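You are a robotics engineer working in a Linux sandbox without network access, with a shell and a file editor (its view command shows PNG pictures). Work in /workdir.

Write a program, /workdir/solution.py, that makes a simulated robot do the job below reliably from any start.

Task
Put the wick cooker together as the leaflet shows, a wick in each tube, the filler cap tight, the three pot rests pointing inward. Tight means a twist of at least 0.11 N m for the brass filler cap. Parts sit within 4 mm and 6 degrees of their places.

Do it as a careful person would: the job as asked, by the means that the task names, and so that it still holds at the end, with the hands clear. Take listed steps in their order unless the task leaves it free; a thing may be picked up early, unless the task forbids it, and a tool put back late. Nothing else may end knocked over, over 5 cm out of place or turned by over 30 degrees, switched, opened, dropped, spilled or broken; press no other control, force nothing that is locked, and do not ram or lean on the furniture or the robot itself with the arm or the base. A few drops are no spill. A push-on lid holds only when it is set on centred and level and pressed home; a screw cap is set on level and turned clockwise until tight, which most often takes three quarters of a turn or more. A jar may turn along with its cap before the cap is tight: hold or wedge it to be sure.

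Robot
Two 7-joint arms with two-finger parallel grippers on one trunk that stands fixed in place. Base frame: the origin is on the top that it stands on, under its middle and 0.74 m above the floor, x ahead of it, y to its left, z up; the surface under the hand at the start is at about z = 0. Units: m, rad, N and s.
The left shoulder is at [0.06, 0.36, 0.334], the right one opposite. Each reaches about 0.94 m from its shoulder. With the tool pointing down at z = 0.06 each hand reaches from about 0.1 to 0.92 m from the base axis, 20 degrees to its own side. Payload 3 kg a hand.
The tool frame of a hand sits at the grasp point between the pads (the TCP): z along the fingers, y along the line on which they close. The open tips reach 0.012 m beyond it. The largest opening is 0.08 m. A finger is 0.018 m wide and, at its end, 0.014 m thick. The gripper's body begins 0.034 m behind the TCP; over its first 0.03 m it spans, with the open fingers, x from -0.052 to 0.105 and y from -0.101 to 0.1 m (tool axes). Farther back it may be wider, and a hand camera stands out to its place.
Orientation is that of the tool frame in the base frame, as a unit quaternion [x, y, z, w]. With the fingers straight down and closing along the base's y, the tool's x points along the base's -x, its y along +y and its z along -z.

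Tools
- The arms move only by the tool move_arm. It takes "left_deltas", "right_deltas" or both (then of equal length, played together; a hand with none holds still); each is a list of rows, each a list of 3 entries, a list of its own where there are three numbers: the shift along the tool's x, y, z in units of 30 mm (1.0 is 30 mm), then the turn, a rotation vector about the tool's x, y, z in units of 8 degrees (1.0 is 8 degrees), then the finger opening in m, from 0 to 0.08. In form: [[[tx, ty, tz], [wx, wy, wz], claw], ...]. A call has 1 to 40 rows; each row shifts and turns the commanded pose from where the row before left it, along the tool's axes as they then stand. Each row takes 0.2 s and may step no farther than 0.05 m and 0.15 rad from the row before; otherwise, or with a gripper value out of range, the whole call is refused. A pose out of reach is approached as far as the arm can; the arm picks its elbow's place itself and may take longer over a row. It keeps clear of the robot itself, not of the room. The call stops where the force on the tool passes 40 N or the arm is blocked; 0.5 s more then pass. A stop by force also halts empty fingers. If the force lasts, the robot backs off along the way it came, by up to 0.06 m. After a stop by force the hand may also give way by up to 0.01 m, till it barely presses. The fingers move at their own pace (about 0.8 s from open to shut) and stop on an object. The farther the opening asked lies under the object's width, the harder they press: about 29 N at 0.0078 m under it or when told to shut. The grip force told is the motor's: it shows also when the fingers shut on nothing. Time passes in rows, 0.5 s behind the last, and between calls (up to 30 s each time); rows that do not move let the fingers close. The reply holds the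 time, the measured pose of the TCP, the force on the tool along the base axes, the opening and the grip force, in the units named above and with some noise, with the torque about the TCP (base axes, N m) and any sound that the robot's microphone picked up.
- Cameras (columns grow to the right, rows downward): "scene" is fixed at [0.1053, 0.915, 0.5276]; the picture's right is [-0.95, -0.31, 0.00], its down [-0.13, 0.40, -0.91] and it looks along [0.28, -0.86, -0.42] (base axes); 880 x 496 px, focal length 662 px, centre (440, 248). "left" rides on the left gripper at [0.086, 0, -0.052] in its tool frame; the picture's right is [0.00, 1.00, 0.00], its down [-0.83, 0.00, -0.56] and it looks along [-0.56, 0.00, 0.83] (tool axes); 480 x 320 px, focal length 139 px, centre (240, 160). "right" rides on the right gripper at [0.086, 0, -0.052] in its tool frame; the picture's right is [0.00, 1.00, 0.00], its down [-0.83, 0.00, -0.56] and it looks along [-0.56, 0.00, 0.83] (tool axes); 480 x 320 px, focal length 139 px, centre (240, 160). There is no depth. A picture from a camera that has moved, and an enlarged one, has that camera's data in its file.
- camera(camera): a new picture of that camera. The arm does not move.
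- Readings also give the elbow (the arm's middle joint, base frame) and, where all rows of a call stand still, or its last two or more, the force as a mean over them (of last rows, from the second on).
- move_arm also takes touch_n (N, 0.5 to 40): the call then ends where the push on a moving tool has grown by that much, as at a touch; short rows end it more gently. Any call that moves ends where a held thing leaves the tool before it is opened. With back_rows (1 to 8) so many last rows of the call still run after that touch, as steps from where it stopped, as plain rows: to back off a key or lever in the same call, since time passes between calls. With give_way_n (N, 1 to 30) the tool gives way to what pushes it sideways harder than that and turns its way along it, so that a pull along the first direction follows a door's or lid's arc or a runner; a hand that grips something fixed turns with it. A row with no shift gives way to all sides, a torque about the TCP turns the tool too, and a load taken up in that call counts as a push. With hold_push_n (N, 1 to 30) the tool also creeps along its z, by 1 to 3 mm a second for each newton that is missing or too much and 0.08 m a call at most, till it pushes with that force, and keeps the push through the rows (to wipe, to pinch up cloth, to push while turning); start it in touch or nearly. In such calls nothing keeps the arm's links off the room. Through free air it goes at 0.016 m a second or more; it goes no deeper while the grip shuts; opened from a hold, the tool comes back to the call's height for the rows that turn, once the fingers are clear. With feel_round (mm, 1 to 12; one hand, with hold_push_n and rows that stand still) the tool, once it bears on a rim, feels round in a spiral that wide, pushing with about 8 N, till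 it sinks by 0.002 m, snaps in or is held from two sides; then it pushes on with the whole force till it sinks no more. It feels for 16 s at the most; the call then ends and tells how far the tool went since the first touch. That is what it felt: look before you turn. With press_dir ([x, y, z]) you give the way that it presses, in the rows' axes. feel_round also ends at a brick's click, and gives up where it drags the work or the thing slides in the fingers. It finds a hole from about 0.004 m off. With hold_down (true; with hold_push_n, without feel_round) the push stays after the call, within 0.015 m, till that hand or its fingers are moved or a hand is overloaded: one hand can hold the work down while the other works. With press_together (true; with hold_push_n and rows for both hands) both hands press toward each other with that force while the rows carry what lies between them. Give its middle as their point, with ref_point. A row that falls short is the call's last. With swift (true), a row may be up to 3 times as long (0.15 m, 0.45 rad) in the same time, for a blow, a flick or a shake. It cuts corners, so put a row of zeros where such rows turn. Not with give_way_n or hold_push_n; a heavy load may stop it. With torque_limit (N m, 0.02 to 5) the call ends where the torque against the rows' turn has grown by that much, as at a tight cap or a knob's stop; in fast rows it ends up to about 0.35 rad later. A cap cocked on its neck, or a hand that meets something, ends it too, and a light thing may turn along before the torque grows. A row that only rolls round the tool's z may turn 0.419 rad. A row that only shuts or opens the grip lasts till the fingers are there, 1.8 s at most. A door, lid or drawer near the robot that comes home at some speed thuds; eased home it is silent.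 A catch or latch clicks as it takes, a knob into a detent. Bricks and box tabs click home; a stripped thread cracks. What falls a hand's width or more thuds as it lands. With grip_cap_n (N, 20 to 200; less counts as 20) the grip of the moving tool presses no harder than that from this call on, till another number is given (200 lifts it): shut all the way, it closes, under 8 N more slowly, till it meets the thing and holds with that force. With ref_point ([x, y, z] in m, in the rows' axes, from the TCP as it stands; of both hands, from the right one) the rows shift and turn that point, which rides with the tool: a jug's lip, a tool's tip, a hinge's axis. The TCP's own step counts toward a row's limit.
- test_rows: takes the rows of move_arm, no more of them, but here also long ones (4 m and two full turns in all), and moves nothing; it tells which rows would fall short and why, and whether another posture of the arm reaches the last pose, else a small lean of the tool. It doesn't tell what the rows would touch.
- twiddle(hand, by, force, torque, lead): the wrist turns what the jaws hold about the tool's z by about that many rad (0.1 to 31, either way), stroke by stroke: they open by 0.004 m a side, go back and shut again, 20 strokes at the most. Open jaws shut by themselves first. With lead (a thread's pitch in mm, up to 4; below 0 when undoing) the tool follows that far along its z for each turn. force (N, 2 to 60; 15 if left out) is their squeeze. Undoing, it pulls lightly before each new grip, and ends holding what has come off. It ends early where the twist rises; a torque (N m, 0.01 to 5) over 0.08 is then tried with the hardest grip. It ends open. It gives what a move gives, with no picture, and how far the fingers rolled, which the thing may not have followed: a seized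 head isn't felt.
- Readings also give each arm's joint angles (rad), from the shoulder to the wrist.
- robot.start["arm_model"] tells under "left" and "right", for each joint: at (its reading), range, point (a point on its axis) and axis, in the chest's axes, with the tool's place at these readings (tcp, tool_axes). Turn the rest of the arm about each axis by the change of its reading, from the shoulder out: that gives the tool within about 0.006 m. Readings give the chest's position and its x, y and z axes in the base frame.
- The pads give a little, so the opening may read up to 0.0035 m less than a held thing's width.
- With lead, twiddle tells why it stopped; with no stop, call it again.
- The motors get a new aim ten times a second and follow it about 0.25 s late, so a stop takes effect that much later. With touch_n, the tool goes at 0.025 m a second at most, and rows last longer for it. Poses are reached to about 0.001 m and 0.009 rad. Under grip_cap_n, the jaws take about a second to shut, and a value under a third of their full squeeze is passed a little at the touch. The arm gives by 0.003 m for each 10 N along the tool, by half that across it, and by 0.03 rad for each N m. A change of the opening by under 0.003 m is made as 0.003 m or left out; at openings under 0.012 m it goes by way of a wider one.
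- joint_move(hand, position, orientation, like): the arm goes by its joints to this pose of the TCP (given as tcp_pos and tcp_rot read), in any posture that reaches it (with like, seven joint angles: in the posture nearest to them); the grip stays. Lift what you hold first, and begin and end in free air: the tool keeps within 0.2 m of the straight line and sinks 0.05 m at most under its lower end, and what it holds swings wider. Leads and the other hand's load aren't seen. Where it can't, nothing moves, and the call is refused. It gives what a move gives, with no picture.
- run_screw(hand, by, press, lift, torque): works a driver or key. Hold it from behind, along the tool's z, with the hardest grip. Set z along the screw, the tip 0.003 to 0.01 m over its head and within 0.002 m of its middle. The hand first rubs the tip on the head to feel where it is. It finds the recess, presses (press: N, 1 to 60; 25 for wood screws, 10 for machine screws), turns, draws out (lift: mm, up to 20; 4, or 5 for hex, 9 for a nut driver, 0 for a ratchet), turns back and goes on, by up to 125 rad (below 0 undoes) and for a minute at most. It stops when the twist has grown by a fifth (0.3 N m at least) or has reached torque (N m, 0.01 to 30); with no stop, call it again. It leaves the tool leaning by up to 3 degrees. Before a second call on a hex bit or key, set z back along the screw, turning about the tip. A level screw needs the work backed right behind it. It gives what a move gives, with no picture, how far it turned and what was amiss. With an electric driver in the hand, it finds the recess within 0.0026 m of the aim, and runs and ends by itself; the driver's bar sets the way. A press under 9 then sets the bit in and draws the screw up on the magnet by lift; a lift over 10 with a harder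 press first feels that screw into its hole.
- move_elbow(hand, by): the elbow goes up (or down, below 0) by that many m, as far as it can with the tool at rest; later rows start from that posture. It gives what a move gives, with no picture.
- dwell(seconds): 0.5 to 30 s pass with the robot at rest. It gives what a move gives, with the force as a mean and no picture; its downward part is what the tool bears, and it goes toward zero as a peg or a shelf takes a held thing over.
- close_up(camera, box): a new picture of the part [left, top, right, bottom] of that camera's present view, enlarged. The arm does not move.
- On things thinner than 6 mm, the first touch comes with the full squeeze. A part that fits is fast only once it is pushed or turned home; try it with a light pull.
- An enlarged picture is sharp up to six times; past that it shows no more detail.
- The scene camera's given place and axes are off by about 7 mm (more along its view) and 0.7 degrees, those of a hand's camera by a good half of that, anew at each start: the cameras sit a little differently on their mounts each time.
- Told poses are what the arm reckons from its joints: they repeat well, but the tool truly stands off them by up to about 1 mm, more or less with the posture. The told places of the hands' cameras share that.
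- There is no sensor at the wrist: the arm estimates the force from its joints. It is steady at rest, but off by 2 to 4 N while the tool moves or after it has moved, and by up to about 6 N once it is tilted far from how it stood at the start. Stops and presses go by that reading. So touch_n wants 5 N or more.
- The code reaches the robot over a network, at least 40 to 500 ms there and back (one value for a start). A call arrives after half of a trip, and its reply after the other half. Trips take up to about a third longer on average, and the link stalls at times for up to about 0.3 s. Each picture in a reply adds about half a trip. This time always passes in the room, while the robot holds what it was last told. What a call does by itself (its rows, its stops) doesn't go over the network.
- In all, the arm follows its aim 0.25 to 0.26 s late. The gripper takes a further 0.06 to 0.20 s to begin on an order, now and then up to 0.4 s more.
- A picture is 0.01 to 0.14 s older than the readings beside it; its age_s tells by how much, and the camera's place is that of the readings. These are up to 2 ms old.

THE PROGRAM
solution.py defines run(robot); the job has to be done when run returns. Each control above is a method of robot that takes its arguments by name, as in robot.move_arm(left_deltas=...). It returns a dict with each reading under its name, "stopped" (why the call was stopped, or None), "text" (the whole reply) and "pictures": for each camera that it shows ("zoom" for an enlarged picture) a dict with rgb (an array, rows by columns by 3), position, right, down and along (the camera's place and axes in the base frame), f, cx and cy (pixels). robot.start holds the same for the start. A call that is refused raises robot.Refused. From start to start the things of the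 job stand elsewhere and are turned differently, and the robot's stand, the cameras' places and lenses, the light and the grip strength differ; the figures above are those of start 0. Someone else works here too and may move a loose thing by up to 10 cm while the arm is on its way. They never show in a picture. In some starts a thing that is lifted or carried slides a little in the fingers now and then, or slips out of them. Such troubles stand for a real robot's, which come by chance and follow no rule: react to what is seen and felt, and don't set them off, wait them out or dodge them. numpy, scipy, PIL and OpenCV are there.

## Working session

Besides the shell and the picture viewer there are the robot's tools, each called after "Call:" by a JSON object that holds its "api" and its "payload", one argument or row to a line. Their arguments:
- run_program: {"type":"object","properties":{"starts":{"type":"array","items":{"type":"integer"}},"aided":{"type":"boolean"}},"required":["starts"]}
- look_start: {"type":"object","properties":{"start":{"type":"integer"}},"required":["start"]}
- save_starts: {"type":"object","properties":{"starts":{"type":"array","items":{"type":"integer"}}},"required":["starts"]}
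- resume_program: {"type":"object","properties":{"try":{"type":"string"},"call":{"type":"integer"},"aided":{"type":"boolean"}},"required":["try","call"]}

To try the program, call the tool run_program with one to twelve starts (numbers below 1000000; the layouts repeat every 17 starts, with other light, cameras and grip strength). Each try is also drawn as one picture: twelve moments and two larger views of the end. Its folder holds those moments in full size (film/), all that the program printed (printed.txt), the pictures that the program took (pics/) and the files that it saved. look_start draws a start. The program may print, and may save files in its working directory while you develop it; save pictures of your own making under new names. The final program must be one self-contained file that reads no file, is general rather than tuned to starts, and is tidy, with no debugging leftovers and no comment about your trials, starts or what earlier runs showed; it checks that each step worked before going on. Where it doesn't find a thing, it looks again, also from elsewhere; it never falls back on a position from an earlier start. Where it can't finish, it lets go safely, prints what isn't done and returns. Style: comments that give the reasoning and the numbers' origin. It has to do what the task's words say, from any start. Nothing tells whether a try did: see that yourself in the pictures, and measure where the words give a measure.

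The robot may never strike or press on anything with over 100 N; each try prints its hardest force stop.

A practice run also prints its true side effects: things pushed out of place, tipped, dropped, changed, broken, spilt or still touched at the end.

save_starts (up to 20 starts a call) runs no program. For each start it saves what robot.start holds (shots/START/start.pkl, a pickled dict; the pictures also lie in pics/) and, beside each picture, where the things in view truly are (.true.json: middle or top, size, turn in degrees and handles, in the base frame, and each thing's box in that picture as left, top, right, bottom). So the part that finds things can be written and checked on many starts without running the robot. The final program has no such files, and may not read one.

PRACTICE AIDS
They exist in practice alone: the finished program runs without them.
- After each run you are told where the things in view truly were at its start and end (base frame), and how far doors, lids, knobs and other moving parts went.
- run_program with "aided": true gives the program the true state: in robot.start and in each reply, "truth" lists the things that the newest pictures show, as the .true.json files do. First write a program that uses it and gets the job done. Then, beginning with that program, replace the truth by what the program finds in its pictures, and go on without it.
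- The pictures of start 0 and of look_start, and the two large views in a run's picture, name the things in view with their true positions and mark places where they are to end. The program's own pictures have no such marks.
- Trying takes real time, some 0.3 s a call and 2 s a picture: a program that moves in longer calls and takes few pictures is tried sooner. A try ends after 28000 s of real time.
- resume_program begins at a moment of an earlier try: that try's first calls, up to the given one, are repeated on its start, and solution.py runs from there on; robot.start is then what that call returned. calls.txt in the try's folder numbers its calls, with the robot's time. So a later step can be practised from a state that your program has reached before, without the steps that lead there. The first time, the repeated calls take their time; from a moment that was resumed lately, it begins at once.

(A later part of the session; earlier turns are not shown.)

```bash
cd /workdir && cat src/a_head.py src/b_arm.py
```

```text
"""Puts the wick cooker together."""
from collections import namedtuple
from contextlib import contextmanager, suppress
from itertools import product

import cv2
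import numpy as np
from scipy.optimize import least_squares
from scipy.spatial.transform import Rotation

UP = np.array([0., 0., 1.])
OPEN = .08


class Trouble(Exception):
    """A step went wrong in a way that a new look and another attempt may mend."""


class Stop(Trouble):
    """The robot ended a move early."""


class Slip(Trouble):
    """What the fingers held has left them."""


class Refusal(Trouble):
    """The robot would not begin a move."""


# ----------------------------------------------------------------------------------------------
# Geometry
# ----------------------------------------------------------------------------------------------
def unit(v):
    return v / np.maximum(np.linalg.norm(v, axis=-1, keepdims=True), 1e-12)


def ramp(value, zero, one):
    return np.clip((value - zero) / (one - zero), 0, 1)


def wrap(angle):
    return (angle + np.pi) % (2 * np.pi) - np.pi


def turn(rotvec):
    return Rotation.from_rotvec(rotvec).as_matrix()


def rotvec_of(matrix):
    return Rotation.from_matrix(matrix).as_rotvec()


def swing(axis):
    """The rotation vector of the shortest turn from straight up to this axis."""
    side = np.cross(UP, axis)
    return unit(side) * np.arctan2(np.linalg.norm(side), axis[2])


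def heading(angle):
    return np.stack([np.cos(angle), np.sin(angle), np.zeros_like(angle)], -1)


def circle(radius, count=48):
    return radius * heading(np.linspace(0, 2 * np.pi, count, endpoint=False))


def around(pose, radius, low, high):
    """Points on the two rims of a cylinder."""
    return pose(np.r_[circle(radius, 12) + low * UP, circle(radius, 12) + high * UP])


def tool_rotation(yaw, lean=0.):
    """Fingers down with the camera looking towards `yaw`; a lean swings the fingers that way too."""
    return turn(UP * yaw) @ turn([0., -lean, 0.]) @ np.diag([-1., 1., -1.])


class Pose:
    """A place and three axes; called with points, it takes them from its own frame to the outer one."""

    def __init__(self, p=(0., 0., 0.), R=np.eye(3)):
        self.p, self.R = np.array(p, float), np.array(R, float)

    def __call__(self, points):
        return np.asarray(points) @ self.R.T + self.p

    def __matmul__(self, other):
        return Pose(self(other.p), self.R @ other.R)

    def inverse(self):
        return Pose(-self.p @ self.R, self.R.T)

    def shifted(self, by):
        return Pose(self.p + by, self.R)
# ----------------------------------------------------------------------------------------------
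# Arms
# ----------------------------------------------------------------------------------------------
TOUCH = 6.  # N: just above what the force estimate errs by while the arm moves
# Balls that stand for an arm: 3 across the shoulder, 2 in the upper arm, 2 across the elbow, 3 in the
# forearm, 3 in the plate on its inner side, 1 in the wrist.
ARM_RADII = np.repeat([.062, .065, .065, .065, .052, .062], [3, 2, 2, 3, 3, 1])


class Arm:
    """One arm: its kinematics, and moves to poses in the base frame.

    Rows count from the commanded pose, which the robot does not tell, so it is tracked here (`aim`).
    """

    def __init__(self, robot, side):
        self.robot, self.side = robot, side
        start = robot.start
        model = {key: np.array(value) for key, value in start['arm_model'][side].items()}
        chest = Pose(start['chest position'], np.array(start['chest axes']).T)
        self.model_joints, self.limits = model['at'], model['range']
        self.pivots, self.axes = chest(model['point']), unit(model['axis'] @ chest.R.T)
        self.model_tool = chest @ Pose(model['tcp'], Rotation.from_matrix(model['tool_axes'].T).as_matrix())
        self.read(start)
        self.aim = self.tool
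        self.jaw = min(self.width, OPEN)
        self.load, self.hold = None, None  # the part in the fingers, and its pose in the tool frame
        self.source, self.grip = None, 0.  # where that part stood, and what the jaws read on it
        self.mount = np.zeros(6)  # the camera's true shift and turn against its told place
        self.cast = np.zeros(3)
        self.eye = self.tool.inverse() @ camera_pose(start['pictures'][side])
        self.lens = View(start['pictures'][side], self)

    def read(self, reply):
        self.tool = Pose(reply[self.side + '_tcp_pos'], Rotation.from_quat(reply[self.side + '_tcp_rot']).as_matrix())
        self.width = reply[self.side + '_grip_width']
        self.joints = np.array(reply[self.side + '_joint angles'])

    def chain(self, joints):
        """For rows of joint angles: a point on each joint's axis, the axes, and the tool's place and axes."""
        R, shift = np.tile(np.eye(3), (len(joints), 1, 1)), np.zeros((len(joints), 3))
        pivots, axes = [], []
        for j in range(7):
            pivots.append(R @ self.pivots[j] + shift)
            axes.append(R @ self.axes[j])
            step = turn(axes[j] * (joints[:, j, None] - self.model_joints[j]))
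            R, shift = step @ R, np.einsum('nij,nj->ni', step, shift - pivots[j]) + pivots[j]
        return np.stack(pivots, 1), np.stack(axes, 1), R @ self.model_tool.p + shift, R @ self.model_tool.R

    def postures(self, poses):
        """Joint angles for these tool poses, and the room (rad) that they leave; below 0 is out of reach.

        A weak spring holds the third and fifth joints near 0, so that the elbow stands upright; only
        where the forearm would pass the trunk's mast, at the origin, is the elbow swung away from it.
        """
        goal_p, goal_R = np.array([pose.p for pose in poses]), np.array([pose.R for pose in poses])
        reach = goal_p - .2 * goal_R[:, :, 2] - self.pivots[0]
        joints = np.tile([0., 0., 0., 2.2, 0., 1.1, 0.], (len(poses), 1))
        joints[:, 0] = np.arctan2(reach[:, 1], reach[:, 0]) * self.axes[0, 2]
        way, mast = unit(reach * [1, 1, 0]), -self.pivots[0] * [1, 1, 0]
        aside = np.cross(way, mast)[:, 2]
        relaxed = np.zeros_like(joints)
        relaxed[:, 2] = np.sign(aside * self.axes[2, 2]) * ramp(np.abs(aside), .19, .09) * (way @ mast > 0)
        for step, stiffness in enumerate(np.geomspace(1e-2, 1e-6, 16)):
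            pivots, axes, p, R = self.chain(joints)
            miss = np.c_[goal_p - p, .3 * rotvec_of(goal_R @ R.transpose(0, 2, 1))]
            if step == 0:
                joints[:, 6] += np.einsum('ni,ni->n', miss[:, 3:] / .3, axes[:, 6])
                continue
            J = np.concatenate([np.cross(axes, p[:, None] - pivots), .3 * axes], 2)
            spring = stiffness * np.array([0, 0, 8, 0, 1, 0, 0])
            change = np.linalg.solve(J @ J.transpose(0, 2, 1) + np.diag(spring + stiffness / 4),
                                     J @ miss[:, :, None] + (spring * (relaxed - joints))[:, :, None])[:, :, 0]
            joints += change / np.maximum(1, np.abs(change).max(1, keepdims=True) / .5)
        middle = self.limits[6].mean()
        joints[:, 6] = middle + wrap(joints[:, 6] - middle)
        room = np.minimum(joints - self.limits[:, 0], self.limits[:, 1] - joints).min(1)
        # Keep off the stretched elbow and the twisted forearm, where small moves need large turns.
        room = np.minimum.reduce([room, joints[:, 3] - .7, 1.5 - np.abs(joints[:, 4]), 1.5 - np.abs(joints[:, 2])])
        return joints, np.where(np.linalg.norm(miss, axis=1) < .001, room, -1.)

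    def poses(self, joints):
        return [Pose(p, R) for p, R in zip(*self.chain(joints)[2:])]

    def links(self, joints):
        """For rows of joint angles, the middles of balls (see ARM_RADII) that stand for the arm."""
        pivots, axes = self.chain(joints)[:2]
        mirror = self.axes[0, 2]

        def along(joint, *distances):
            return pivots[:, joint, None] + np.array(distances)[:, None] * axes[:, joint, None]

        upper_arm = along(2, -.18 * mirror, -.06 * mirror)
        forearm = along(4, *mirror * np.array([-.36, -.27, -.18]))
        plate = along(4, *mirror * np.array([-.16, -.08, 0])) + .08 * mirror * axes[:, 5, None]
        return np.concatenate([along(1, -.07, 0, .07), upper_arm, along(3, -.055, .055), forearm, plate, along(4, 0)], 1)

    def call(self, control, **arguments):
        try:
            reply = getattr(self.robot, control)(**arguments)
        except self.robot.Refused as refusal:
            raise Refusal('the %s arm refused a move (%s)' % (self.side, refusal)) from None
        if self.side + '_tcp_pos' in reply:
            self.read(reply)
        if self.load and self.width < self.grip - .002:
            self.aim = self.tool
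            self.load.pose, self.load.lost, self.load = self.tool @ self.hold, True, None
            raise Slip('a part slipped out of the %s hand' % self.side)
        return reply

    def take(self, part, hold, source):
        self.load, self.hold, self.source, self.grip = part, hold, source, self.width

    def arrive(self, reply, pose, gain):
        miss, twist = self.tool.p - pose.p, rotvec_of(pose.R.T @ self.tool.R)
        if reply['stopped'] or np.linalg.norm(miss) > .005 or np.linalg.norm(twist) > .04:
            self.aim = self.tool
            raise Stop('the %s arm stopped (%s)' % (self.side, reply['stopped'] or 'it fell short'))
        self.aim = Pose(pose.p + gain * miss, pose.R @ turn(gain * twist))

    def swing_to(self, pose, joints):
        """Travel through free air by the joints, since long ways in rows let the elbow wander off.

        Joint moves keep a wider berth round the trunk than rows do; there, rows trace the same way.
        """
        try:
            reply = self.call('joint_move', hand=self.side, position=pose.p.tolist(), like=joints.tolist(),
                              orientation=Rotation.from_matrix(pose.R).as_quat().tolist())
        except Refusal:
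            shares = (1 - np.cos(np.linspace(0, np.pi, 41)[1:-1, None])) / 2
            poses = self.poses(self.joints + shares * (joints - self.joints)) + [pose]
            if 'every row is in reach' not in self.call('test_rows', **self.rows(poses))['text']:
                raise
            reply = self.call('move_arm', **self.rows(poses))
        self.arrive(reply, pose, 0.)

    def rows(self, poses):
        steps = [before.inverse() @ after for before, after in zip([self.aim] + poses, poses)]
        return {self.side + '_deltas': [[(step.p / .03).tolist(), (rotvec_of(step.R) / np.radians(8)).tolist(),
                                         float(self.jaw)] for step in steps]}

    def go(self, pose, step=.02, **options):
        """Move in a straight line, `step` metres a row."""
        first, spin = self.aim, rotvec_of(self.aim.R.T @ pose.R)
        length = np.linalg.norm(pose.p - first.p)

        def on_the_way(share):
            return Pose(first.p + share * (pose.p - first.p), first.R @ turn(share * spin))

        steps = np.ones(int(np.ceil(max(length / step, np.linalg.norm(spin) / .1, 1))))
        if len(steps) > 1:
            steps = np.r_[.4, steps, .4]  # a gentle start and end
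        poses = [on_the_way(share) for share in np.cumsum(steps) / steps.sum()]
        try:
            for part in (poses[index:index + 40] for index in range(0, len(poses), 40)):
                # Joint friction leaves a random miss of up to 1 mm; only a lasting one is a drift of the aim.
                self.arrive(self.call('move_arm', **self.rows(part), **options), part[-1], .3 if length > .02 else 0.)
        except Stop:
            if 'touch_n' in options and length > 0:  # a touch leaves the aim on the line, level with the tool
                self.aim = on_the_way(np.dot(self.tool.p - first.p, pose.p - first.p) / length**2)
            raise

    def probe(self, pose):
        """Go slowly until something is touched; returns how much of the way was left."""
        with suppress(Stop):
            self.go(pose, .005, touch_n=TOUCH)
        return np.linalg.norm(self.tool.p - pose.p)

    def feel_round(self):
        """Let the robot feel in a small spiral for the hole whose rim the load bears on."""
        self.call('move_arm', **self.rows([self.aim] * 2), hold_push_n=TOUCH, feel_round=3,
                  press_dir=(-UP @ self.aim.R).tolist())
        self.aim = self.tool

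    def twiddle(self, angle, torque):
        """Turn a screw cap on by one stroke; returns how far the fingers rolled and whether the torque was reached."""
        reply = self.call('twiddle', hand=self.side, by=float(angle), force=15, torque=torque, lead=1.5)
        self.aim = self.tool
        if reply['stopped'] and 'twist' not in reply['stopped']:
            raise Stop('the %s arm stopped (%s)' % (self.side, reply['stopped']))
        return reply['fingers rolled'], bool(reply['stopped'])

    def set_jaw(self, opening):
        self.jaw = opening
        self.go(self.aim)
        return self.width

    def picture(self, points=None):
        """A view from where the hand is, enlarged as far as these points allow."""
        size, share = np.array(self.lens.logs.shape[1::-1]), 1.
        if points is not None:
            at = self.lens.pixels(self.lens.tool(self.tool.inverse()(points)))
            at = np.clip(at, 0, size)
            share = max((np.ptp(at, axis=0) / size).max(), 1 / 6)  # past six times there is no more detail
        if share < .95:
            span = np.ceil(share * size).astype(int)
            corner = np.clip((at.min(0) + at.max(0) - span) / 2, 0, size - span).astype(int)
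            picture = self.robot.close_up(camera=self.side, box=np.r_[corner, corner + span].tolist())['pictures']['zoom']
        else:
            picture = self.robot.camera(camera=self.side)['pictures'][self.side]
        view = View(picture, self)
        self.tool = view.tool
        return view
```

```bash
cd /workdir && cat src/c_parts.py src/d_see.py
```

```text
# ----------------------------------------------------------------------------------------------
# The kit. Sizes are in metres, measured in close-up pictures. A part's frame has its origin in
# the middle of its foot and z along its axis; a rest's x points along its arm, the tank's x at
# its filler neck.
# ----------------------------------------------------------------------------------------------
class Shape:
    """A part as the edges that a camera sees of it, and as points that a hand has to keep off."""

    def __init__(self, height, radius):
        self.height, self.radius = height, radius
        self.flat, self.girth = radius, 2 * radius  # lying on its side: the height of its axis, and its width
        self.creases = np.zeros((0, 13))  # point, direction, the two faces' normals, always visible
        self.barrels = []
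        self.screens = []  # cylinders that block the sight: middle, radius, low, high, hollow
        self.skin = np.zeros((0, 3))

    def crease(self, points, along, first_face, second_face, marked):
        """Add edge points. A marked edge shows against the part itself, any other only in outline."""
        columns = np.broadcast_arrays(points, along, first_face, second_face)
        self.creases = np.vstack([self.creases, np.c_[np.hstack(columns), np.full(len(points), marked)]])

    def ring(self, radius, z, face=UP, marked=True, at=(0., 0., 0.)):
        out = heading(np.linspace(0, 2 * np.pi, int(16 + 900 * radius), endpoint=False))
        self.crease(at + radius * out + z * UP, np.cross(UP, out), face, out, marked)
        return self

    def line(self, first, last, first_face=UP, second_face=UP, marked=True, pitch=.003):
        count = int(np.linalg.norm(last - first) / pitch) + 2
        shares = np.linspace(0, 1, count + 2)[1:-1, None]
        self.crease(first + shares * (last - first), unit(last - first), first_face, second_face, marked)

    def loop(self, pose, half_x, half_y, pitch=.003):
        corners = pose(np.array([[1, 1, 0], [-1, 1, 0], [-1, -1, 0], [1, -1, 0]]) * [half_x, half_y, 0])
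        for first, last in zip(corners, np.roll(corners, 1, 0)):
            self.line(first, last, pitch=pitch)

    def drum(self, radius, low, high, marked=False, hollow=False):
        """A cylinder, with `marked` for its top edge."""
        self.barrels.append((radius, low, high))
        self.screens.append((np.zeros(3), radius, low, high, hollow))
        return self.ring(radius, high, UP, marked).ring(radius, low, -UP, False).bulk(radius, low, high)

    def bulk(self, radius, low, high, at=(0., 0., 0.)):
        """Points on a cylinder's wall, close enough together that no finger passes between them."""
        around = radius * heading(np.linspace(0, 2 * np.pi, int(6 + 1200 * radius), endpoint=False))
        levels = np.linspace(high, low, int((high - low) / .012) + 1)
        self.skin = np.vstack([self.skin] + [at + around + z * UP for z in levels])
        return self

    def edges(self, eye):
        """Points on the edges that show from `eye`, and the edges' directions."""
        point, along, first, second = np.split(self.creases[:, :12], 4, axis=1)
        facing = np.array([np.sum(face * (eye - point), 1) > 0 for face in (first, second)])
        shown = np.where(self.creases[:, 12] > 0, facing.any(0), facing[0] != facing[1])
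        points, directions = [point[shown]], [along[shown]]
        for radius, low, high in self.barrels:
            if np.hypot(*eye[:2]) > 1.2 * radius:
                levels = np.linspace(low, high, int((high - low) / .003) + 3)[1:-1, None] * UP
                for side in (1, -1):
                    grazing = np.arctan2(eye[1], eye[0]) + side * np.arccos(radius / np.hypot(*eye[:2]))
                    points.append(radius * heading(grazing) + levels)
                    directions.append(np.tile(UP, (len(levels), 1)))
        return np.vstack(points), np.vstack(directions)

    def hides(self, points, eye):
        """Which points the part hides from the eye, all in its own frame."""
        ray = eye - points
        rise = np.where(np.abs(ray[..., 2]) < 1e-9, 1e-9, ray[..., 2])
        hidden = np.zeros(rise.shape, bool)
        for middle, radius, low, high, hollow in self.screens:
            start, flat = (points - middle)[..., :2], ray[..., :2]
            # The stretch of each ray that lies between the cylinder's foot and top.
            first, last = np.clip(np.sort([(z - points[..., 2]) / rise for z in (low, high)], 0), .015, 1)
            nearest = np.clip(-np.sum(start * flat, -1) / (np.sum(flat**2, -1) + 1e-12), first, last)
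            inside = [np.linalg.norm(start + t[..., None] * flat, axis=-1) < radius for t in (nearest, first, last)]
            hidden |= (last > first) & inside[0] & ~(hollow & inside[1] & inside[2])
        return hidden


def sleeve_shape(inner, outer, height):
    return Shape(height, outer).drum(outer, 0, height, marked=True, hollow=True).ring(inner, height)


def rest_shape():
    """A flat iron angle, 5 mm thick: a leg 12 mm wide and a tapering arm."""
    shape = Shape(.128, .04)
    shape.flat, shape.girth = .0025, .012
    corners = np.array([[-6, 0, 0], [6, 0, 0], [6, 0, 110], [40, 0, 116], [40, 0, 128], [-6, 0, 128]]) / 1000
    ends, half = np.roll(corners, -1, 0), np.array([0, .0025, 0])
    outs = unit(np.cross(half, ends - corners))
    for first, last, out, out_before in zip(corners, ends, outs, np.roll(outs, 1, 0)):
        for side in (half, -half):
            shape.line(first + side, last + side, unit(side), out, marked=False)
        shape.line(first - half, first + half, out, out_before, marked=False, pitch=.001)
    shape.skin = np.vstack([shape.creases[::2, :3], corners])
    shape.screens = [(np.array([x, 0, 0]), .006, .112 * (x > 0), .128, False) for x in (0, .012, .023, .034)]
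    return shape


BOARD_TOP, BOARD_HALF = .008, np.array([.15, .36])
TANK_TOP, PLATE_TOP, TUBE_TOP, SOCKET_TOP, NECK_TOP = .055, .065, .108, .085, .0695
TUBE_BORE = .00525
NECK = np.array([.087, 0., 0.])
TUBES = .038 * heading(np.radians([30, 90, 150, 210, 270, 330]))
SOCKETS = [Pose(.085 * heading(angle), turn(UP * (angle + np.pi))) for angle in np.radians([60, 180, 300])]


def tank_shape():
    shape = Shape(TUBE_TOP, .106).ring(.007, NECK_TOP, at=NECK).bulk(.01, NECK_TOP, NECK_TOP, NECK)
    for tube in TUBES:
        shape.ring(TUBE_BORE, TUBE_TOP, at=tube).ring(.0075, TUBE_TOP, at=tube).bulk(.0075, PLATE_TOP, TUBE_TOP, tube)
    shape.screens = [(tube, .0075, PLATE_TOP, TUBE_TOP, False) for tube in TUBES]
    shape.screens.append((np.zeros(3), .102, 0, TANK_TOP, False))
    for socket in SOCKETS:
        shape.loop(socket.shifted(SOCKET_TOP * UP), .0073, .0038)
        shape.loop(socket.shifted(SOCKET_TOP * UP), .0095, .006)
        shape.bulk(.01, TANK_TOP, SOCKET_TOP, socket.p)
    shape.ring(.0625, .0625, marked=False).ring(.0625, TANK_TOP, -UP, marked=False)
    shape.ring(.1018, TANK_TOP).ring(.1065, .004, -UP, marked=False)
    for radius in np.arange(.102, 0, -.016):
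        shape.bulk(radius, *2 * [TANK_TOP if radius > .0625 else PLATE_TOP + .009 * (radius < .025)])
    return shape.bulk(.106, 0, .048)


def board_shape():
    shape = Shape(BOARD_TOP, .39)
    shape.loop(Pose(BOARD_TOP * UP), *BOARD_HALF, pitch=.012)
    return shape


SHAPES = {
    'board': board_shape(),
    'tank': tank_shape(),
    'cap': Shape(.016, .0134).drum(.0133, .0008, .0158, marked=True).bulk(.006, .016, .016),
    'wick': Shape(.066, .0045).drum(.0045, .0015, .0647).ring(.003, .066, marked=False),
    'narrow': sleeve_shape(.0264, .0289, .0845),
    'wide': sleeve_shape(.0472, .0495, .0845),
    'shield': sleeve_shape(.064, .0663, .092),
    'spreader': Shape(.026, .03).drum(.03, .0097, .0115).drum(.007, .014, .026, marked=True).bulk(.018, .0115, .0115),
    'rest': rest_shape(),
}
FALLS_AS = {'wick': 'cotton', 'narrow': 'iron', 'rest': 'iron'}  # the parts that are taller than wide, and their colours


class Part:
    """A thing of the job, and where it was last seen."""

    def __init__(self, kind, pose):
        self.kind, self.shape, self.pose = kind, SHAPES[kind], pose
        self.seat = None  # its pose in the tank's frame, once it is mounted
        self.lost = False  # whether it has fallen or been moved since

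    def lies(self):
        return self.kind in FALLS_AS and abs(self.pose.R[2, 2]) < .9

    def middle(self):
        return self.pose(self.shape.height / 2 * UP)

    def skin(self):
        return self.pose(self.shape.skin)

    def sketch(self):
        return self.skin()[::len(self.shape.skin) // 20 + 1]

    def hides(self, points, eye):
        own = self.pose.inverse()
        return self.shape.hides(own(points), own(eye))
# ----------------------------------------------------------------------------------------------
# Seeing
# ----------------------------------------------------------------------------------------------
def camera_pose(picture):
    axes = np.array([picture['right'], picture['down'], picture['along']]).T
    return Pose(picture['position'], Rotation.from_matrix(axes).as_matrix())


class View:
    """A picture of a hand's camera, with what is needed to look up points of the room in it."""

    def __init__(self, picture, arm):
        self.arm, self.opening = arm, arm.width
        # The camera's axes are told more finely than the tool's. Its place, though, lies up to 1 mm off
        # what the tool's readings imply, and those are what the arm is steered by.
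        self.tool = Pose(arm.tool.p, camera_pose(picture).R @ arm.eye.R.T)
        self.told = self.tool @ arm.eye
        self.f, self.centre = picture['f'], np.array([picture['cx'], picture['cy']]) - .5
        # In logarithms a colour cast or a shadow is a mere offset; the 6 keeps the grain of black in bounds.
        self.logs = cv2.GaussianBlur(np.log(picture['rgb'].astype(np.float32) + 6), (0, 0), .6)

    def camera(self, mount=None):
        mount = self.arm.mount if mount is None else mount
        return self.told @ Pose(mount[:3], turn(mount[3:]))

    def pixels(self, points, mount=None):
        local = self.camera(mount).inverse()(points)
        return self.centre + self.f * local[..., :2] / np.maximum(local[..., 2:], .005)

    def sample(self, points):
        at = self.pixels(points).astype(np.float32)
        return cv2.remap(self.logs, at, None, cv2.INTER_LINEAR, borderMode=cv2.BORDER_REPLICATE)

    def shows(self, points):
        """Which points lie in the picture and not behind the fingers or the palm."""
        at = self.pixels(points)
        shown = np.all((at > 2) & (at < np.array(self.logs.shape[1::-1]) - 3), -1)
        eye = self.tool.inverse()(self.camera().p)
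        ray = self.tool.inverse()(points) - eye
        for x in (.01, 0., -.01):  # the fingers' front, middle and back
            share = (x - eye[0]) / np.minimum(ray[..., 0], -1e-6)
            side, z = np.abs(eye[1] + share * ray[..., 1]) - self.opening / 2, eye[2] + share * ray[..., 2]
            above_pad = np.maximum(-.007 - z, 0)
            finger = (z < .0135) & (side > .2 * above_pad - .001) & (side < .016 + .6 * above_pad)
            shown &= ~((share < 1.1) & (finger | (z < -.031)))
        return shown

    def edge_offsets(self, points, along, reach):
        """Search across each model edge: the way searched, how far along it an edge lies, and its contrast."""
        ray = points - self.camera().p
        across = unit(np.cross(along, ray))
        pixel = np.median(ray @ self.camera().R[:, 2]) / self.f
        reach = max(reach, 2.5 * pixel)
        step = max(pixel / 2, reach / 16)
        offsets = step * np.arange(-int(reach / step) - 3, int(reach / step) + 4)
        strip = points[:, None] + offsets[:, None] * across[:, None]
        profile = sum(np.exp(self.sample(strip + k * min(2 * pixel, .0007) * along[:, None])) for k in (-1, 0, 1))
        profile /= profile.mean(1, keepdims=True)  # logarithms would pull a blurred edge to its dark side
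        contrast = np.linalg.norm(profile[:, 4:] + profile[:, 3:-1] - profile[:, 1:-3] - profile[:, :-4], axis=2) / 2
        before, here, after, offsets = contrast[:, :-2], contrast[:, 1:-1], contrast[:, 2:], offsets[3:-3]
        merit = (here >= np.maximum(before, after)) * np.sqrt(here) * np.exp(-1.5 * (offsets / reach)**2)
        best = np.arange(len(points)), merit.argmax(1)
        before, here, after = before[best], here[best], after[best]
        vertex = np.clip(.5 * (after - before) / np.maximum(2 * here - before - after, 1e-6), -.5, .5)
        return across, offsets[best[1]] + step * vertex, here * (merit[best] > 0), pixel


class Fit:
    """Draws a part's outline onto the edges in some views.

    `slack` is how far the part's pose may be off: three shifts and three turns in `frame`. Edges that
    `others` hide are left out. `support` is the share of the outline that the pictures bear out.
    """

    def __init__(self, part, views, slack, frame=None, others=()):
        self.part, self.views, self.slack = part, views, np.maximum(slack, 1e-7)
        self.frame = frame or Pose(part.middle())
        self.others = [other for other in others if other is not part]
        self.change, self.support = np.zeros(6), 0.

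    def pose(self, change=None):
        change = self.change if change is None else change
        return self.frame @ Pose(change[:3], turn(change[3:])) @ self.frame.inverse() @ self.part.pose

    def outline(self, view, pose):
        eye = view.camera().p
        points, along = self.part.shape.edges(pose.inverse()(eye))
        used = view.shows(pose(points))
        for other in self.others:
            used &= ~other.hides(pose(points), eye)
        return view, points[used], along[used]

    def descend(self, change, reach):
        """Follow the nearest edges from this start, looking ever less far; keep the result if it is the best."""
        borne = []
        for scale in np.geomspace(reach, .0007, 4):
            outlines = [self.outline(view, self.pose(change)) for view in self.views]
            for _ in range(2):
                pose, borne = self.pose(change), []
                normal, pull = np.diag(self.slack**-2.), -change * self.slack**-2.
                for view, points, along in (outline for outline in outlines if len(outline[1]) > 8):
                    across, offset, contrast, pixel = view.edge_offsets(pose(points), along @ pose.R.T, scale)
                    spread = max(scale / 3, pixel * .7)
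                    # Grain gives contrasts up to .03; neighbouring points err alike, hence the 2 in the weight.
                    found = ramp(contrast, .03, .1)
                    weight = found / (1 + (offset / spread)**2)**2 / (2 * spread)**2
                    J = np.c_[across @ self.frame.R, np.cross(pose(points) - self.frame(change[:3]), across) @ self.frame.R]
                    normal, pull = normal + J.T @ (J * weight[:, None]), pull + J.T @ (weight * offset)
                    borne.append(found * (np.abs(offset) < max(.0005, pixel)))
                change = change + np.linalg.solve(normal, pull)
        support = np.concatenate(borne).mean() if borne else 0.
        if support > self.support + .01:
            self.change, self.support = change, support
        return self

    def search(self, reach=.004):
        """Try starts all over the slack, then hop by a wall's thickness: a rim has two edges to mistake."""
        def hop(steps, reach, enough):
            best = self.change
            for step in steps:
                if self.support < enough and np.abs(step * [1, 1, 1, .05, .05, .05]).max() > .002:
                    self.descend(best + step, reach)
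            return best is not self.change

        axes, wall = np.r_[np.eye(6), -np.eye(6)], np.r_[np.minimum(self.slack[:3], .0023), np.zeros(3)]
        self.descend(np.zeros(6), reach)
        hop(1.5 * axes * self.slack, reach, .87)
        hop(np.random.default_rng(0).normal(size=(16, 6)) * self.slack - self.change, reach, .75)
        while hop(axes * wall, .0015, .87):
            pass
        return self


def tint(view, logs):
    """Red and blue against green, and lightness against the board, with the camera's cast taken out."""
    red, green, blue = np.moveaxis(logs - view.arm.cast, -1, 0)
    return red - green, blue - green, green


# What the things measure as (red, blue, light): board (-.3, .33, 0), bench (0, -.11, .5), enamel
# (-.5, -.2, any), brass (.22, -.9, any), cotton (0, 0, .5), iron (0, 0, -.5), or (-.2, .25, -.9) where it mirrors the board.
BOARD_LOGS = np.array([-.3, 0., .33])
COLOURS = {
    'blue': lambda red, blue, light: ramp(blue - red, .35, .5),
    'green': lambda red, blue, light: ramp(-red, .08, .18) * ramp(blue, .08, -.02),
    'brass': lambda red, blue, light: ramp(-blue - red, .3, .5) * ramp(red, -.08, .05),
    'cotton': lambda red, blue, light: ramp(light, -.1, .15) * ramp(np.abs(red), .22, .12) * ramp(blue, -.1, -.05),
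    'iron': lambda red, blue, light: ramp(light + .7 * (np.abs(red) + np.abs(blue)), .05, -.2) * ramp(blue, -.15, -.05),
}


def colour_cast(view):
    """The camera's cast and brightness, from the board, which is by far the largest blue thing."""
    blueness = view.logs[..., 2] - view.logs[..., 0]
    blue = (blueness > .4) & (view.logs[..., 2] - view.logs[..., 1] > .12)
    if blue.mean() < .01:
        raise Trouble('the blue board is not in sight')
    return np.median(view.logs[blue], 0) - BOARD_LOGS


class Chart:
    """The views redrawn as seen from straight above, level by level, where they agree on what is there."""

    def __init__(self, views, middle, half, pitch=.002):
        self.views, self.pitch = views, pitch
        xs, ys = (np.arange(m - h, m + h, pitch) for m, h in zip(middle, np.broadcast_to(half, 2)))
        self.grid = np.stack(np.meshgrid(xs, ys, [0.], indexing='ij'), -1)[:, :, 0]
        self.levels = {}

    def level(self, z):
        z = round(z, 3)
        if z not in self.levels:
            points = self.grid + z * UP
            self.levels[z] = [(view, view.sample(points), view.shows(points)) for view in self.views]
        return self.levels[z]

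    def mean(self, z, measure):
        total = sum(measure(view, logs) * shown for view, logs, shown in self.level(z))
        return total / np.maximum(sum(shown for _, _, shown in self.level(z)), min(1.5, len(self.views)))

    def colour(self, name, z):
        return self.mean(z, lambda view, logs: COLOURS[name](*tint(view, logs))).astype(np.float32)

    def grain(self, z):
        """Edges as complex numbers of twice their normal's angle, so that their sign drops out."""
        def measure(view, logs):
            slope = cv2.Sobel(logs, -1, 0, 1) + 1j * cv2.Sobel(logs, -1, 1, 0)
            square = (slope**2).sum(2)
            return square / (np.abs(square) + .6)
        return self.mean(z, measure)

    def gather(self, image, offsets, weights=1.):
        """The mean of the image over these offsets from every place."""
        cells = np.round(np.asarray(offsets)[:, :2] / self.pitch).astype(int)
        size = np.abs(cells).max()
        kernel = np.zeros((2 * size + 1, 2 * size + 1), np.float32)
        np.add.at(kernel, tuple((cells + size).T), weights / len(cells))
        return cv2.filter2D(image.astype(np.float32), -1, kernel, borderType=cv2.BORDER_CONSTANT)

    def peaks(self, score, least, apart, count):
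        """The cells of the best scores, at least `apart` from each other."""
        score = score.copy()
        for _ in range(count):
            cell = np.unravel_index(score.argmax(), score.shape)
            if score[cell] < least:
                return
            yield cell
            score[np.linalg.norm(self.grid - self.grid[cell], axis=2) < apart] = -1
```

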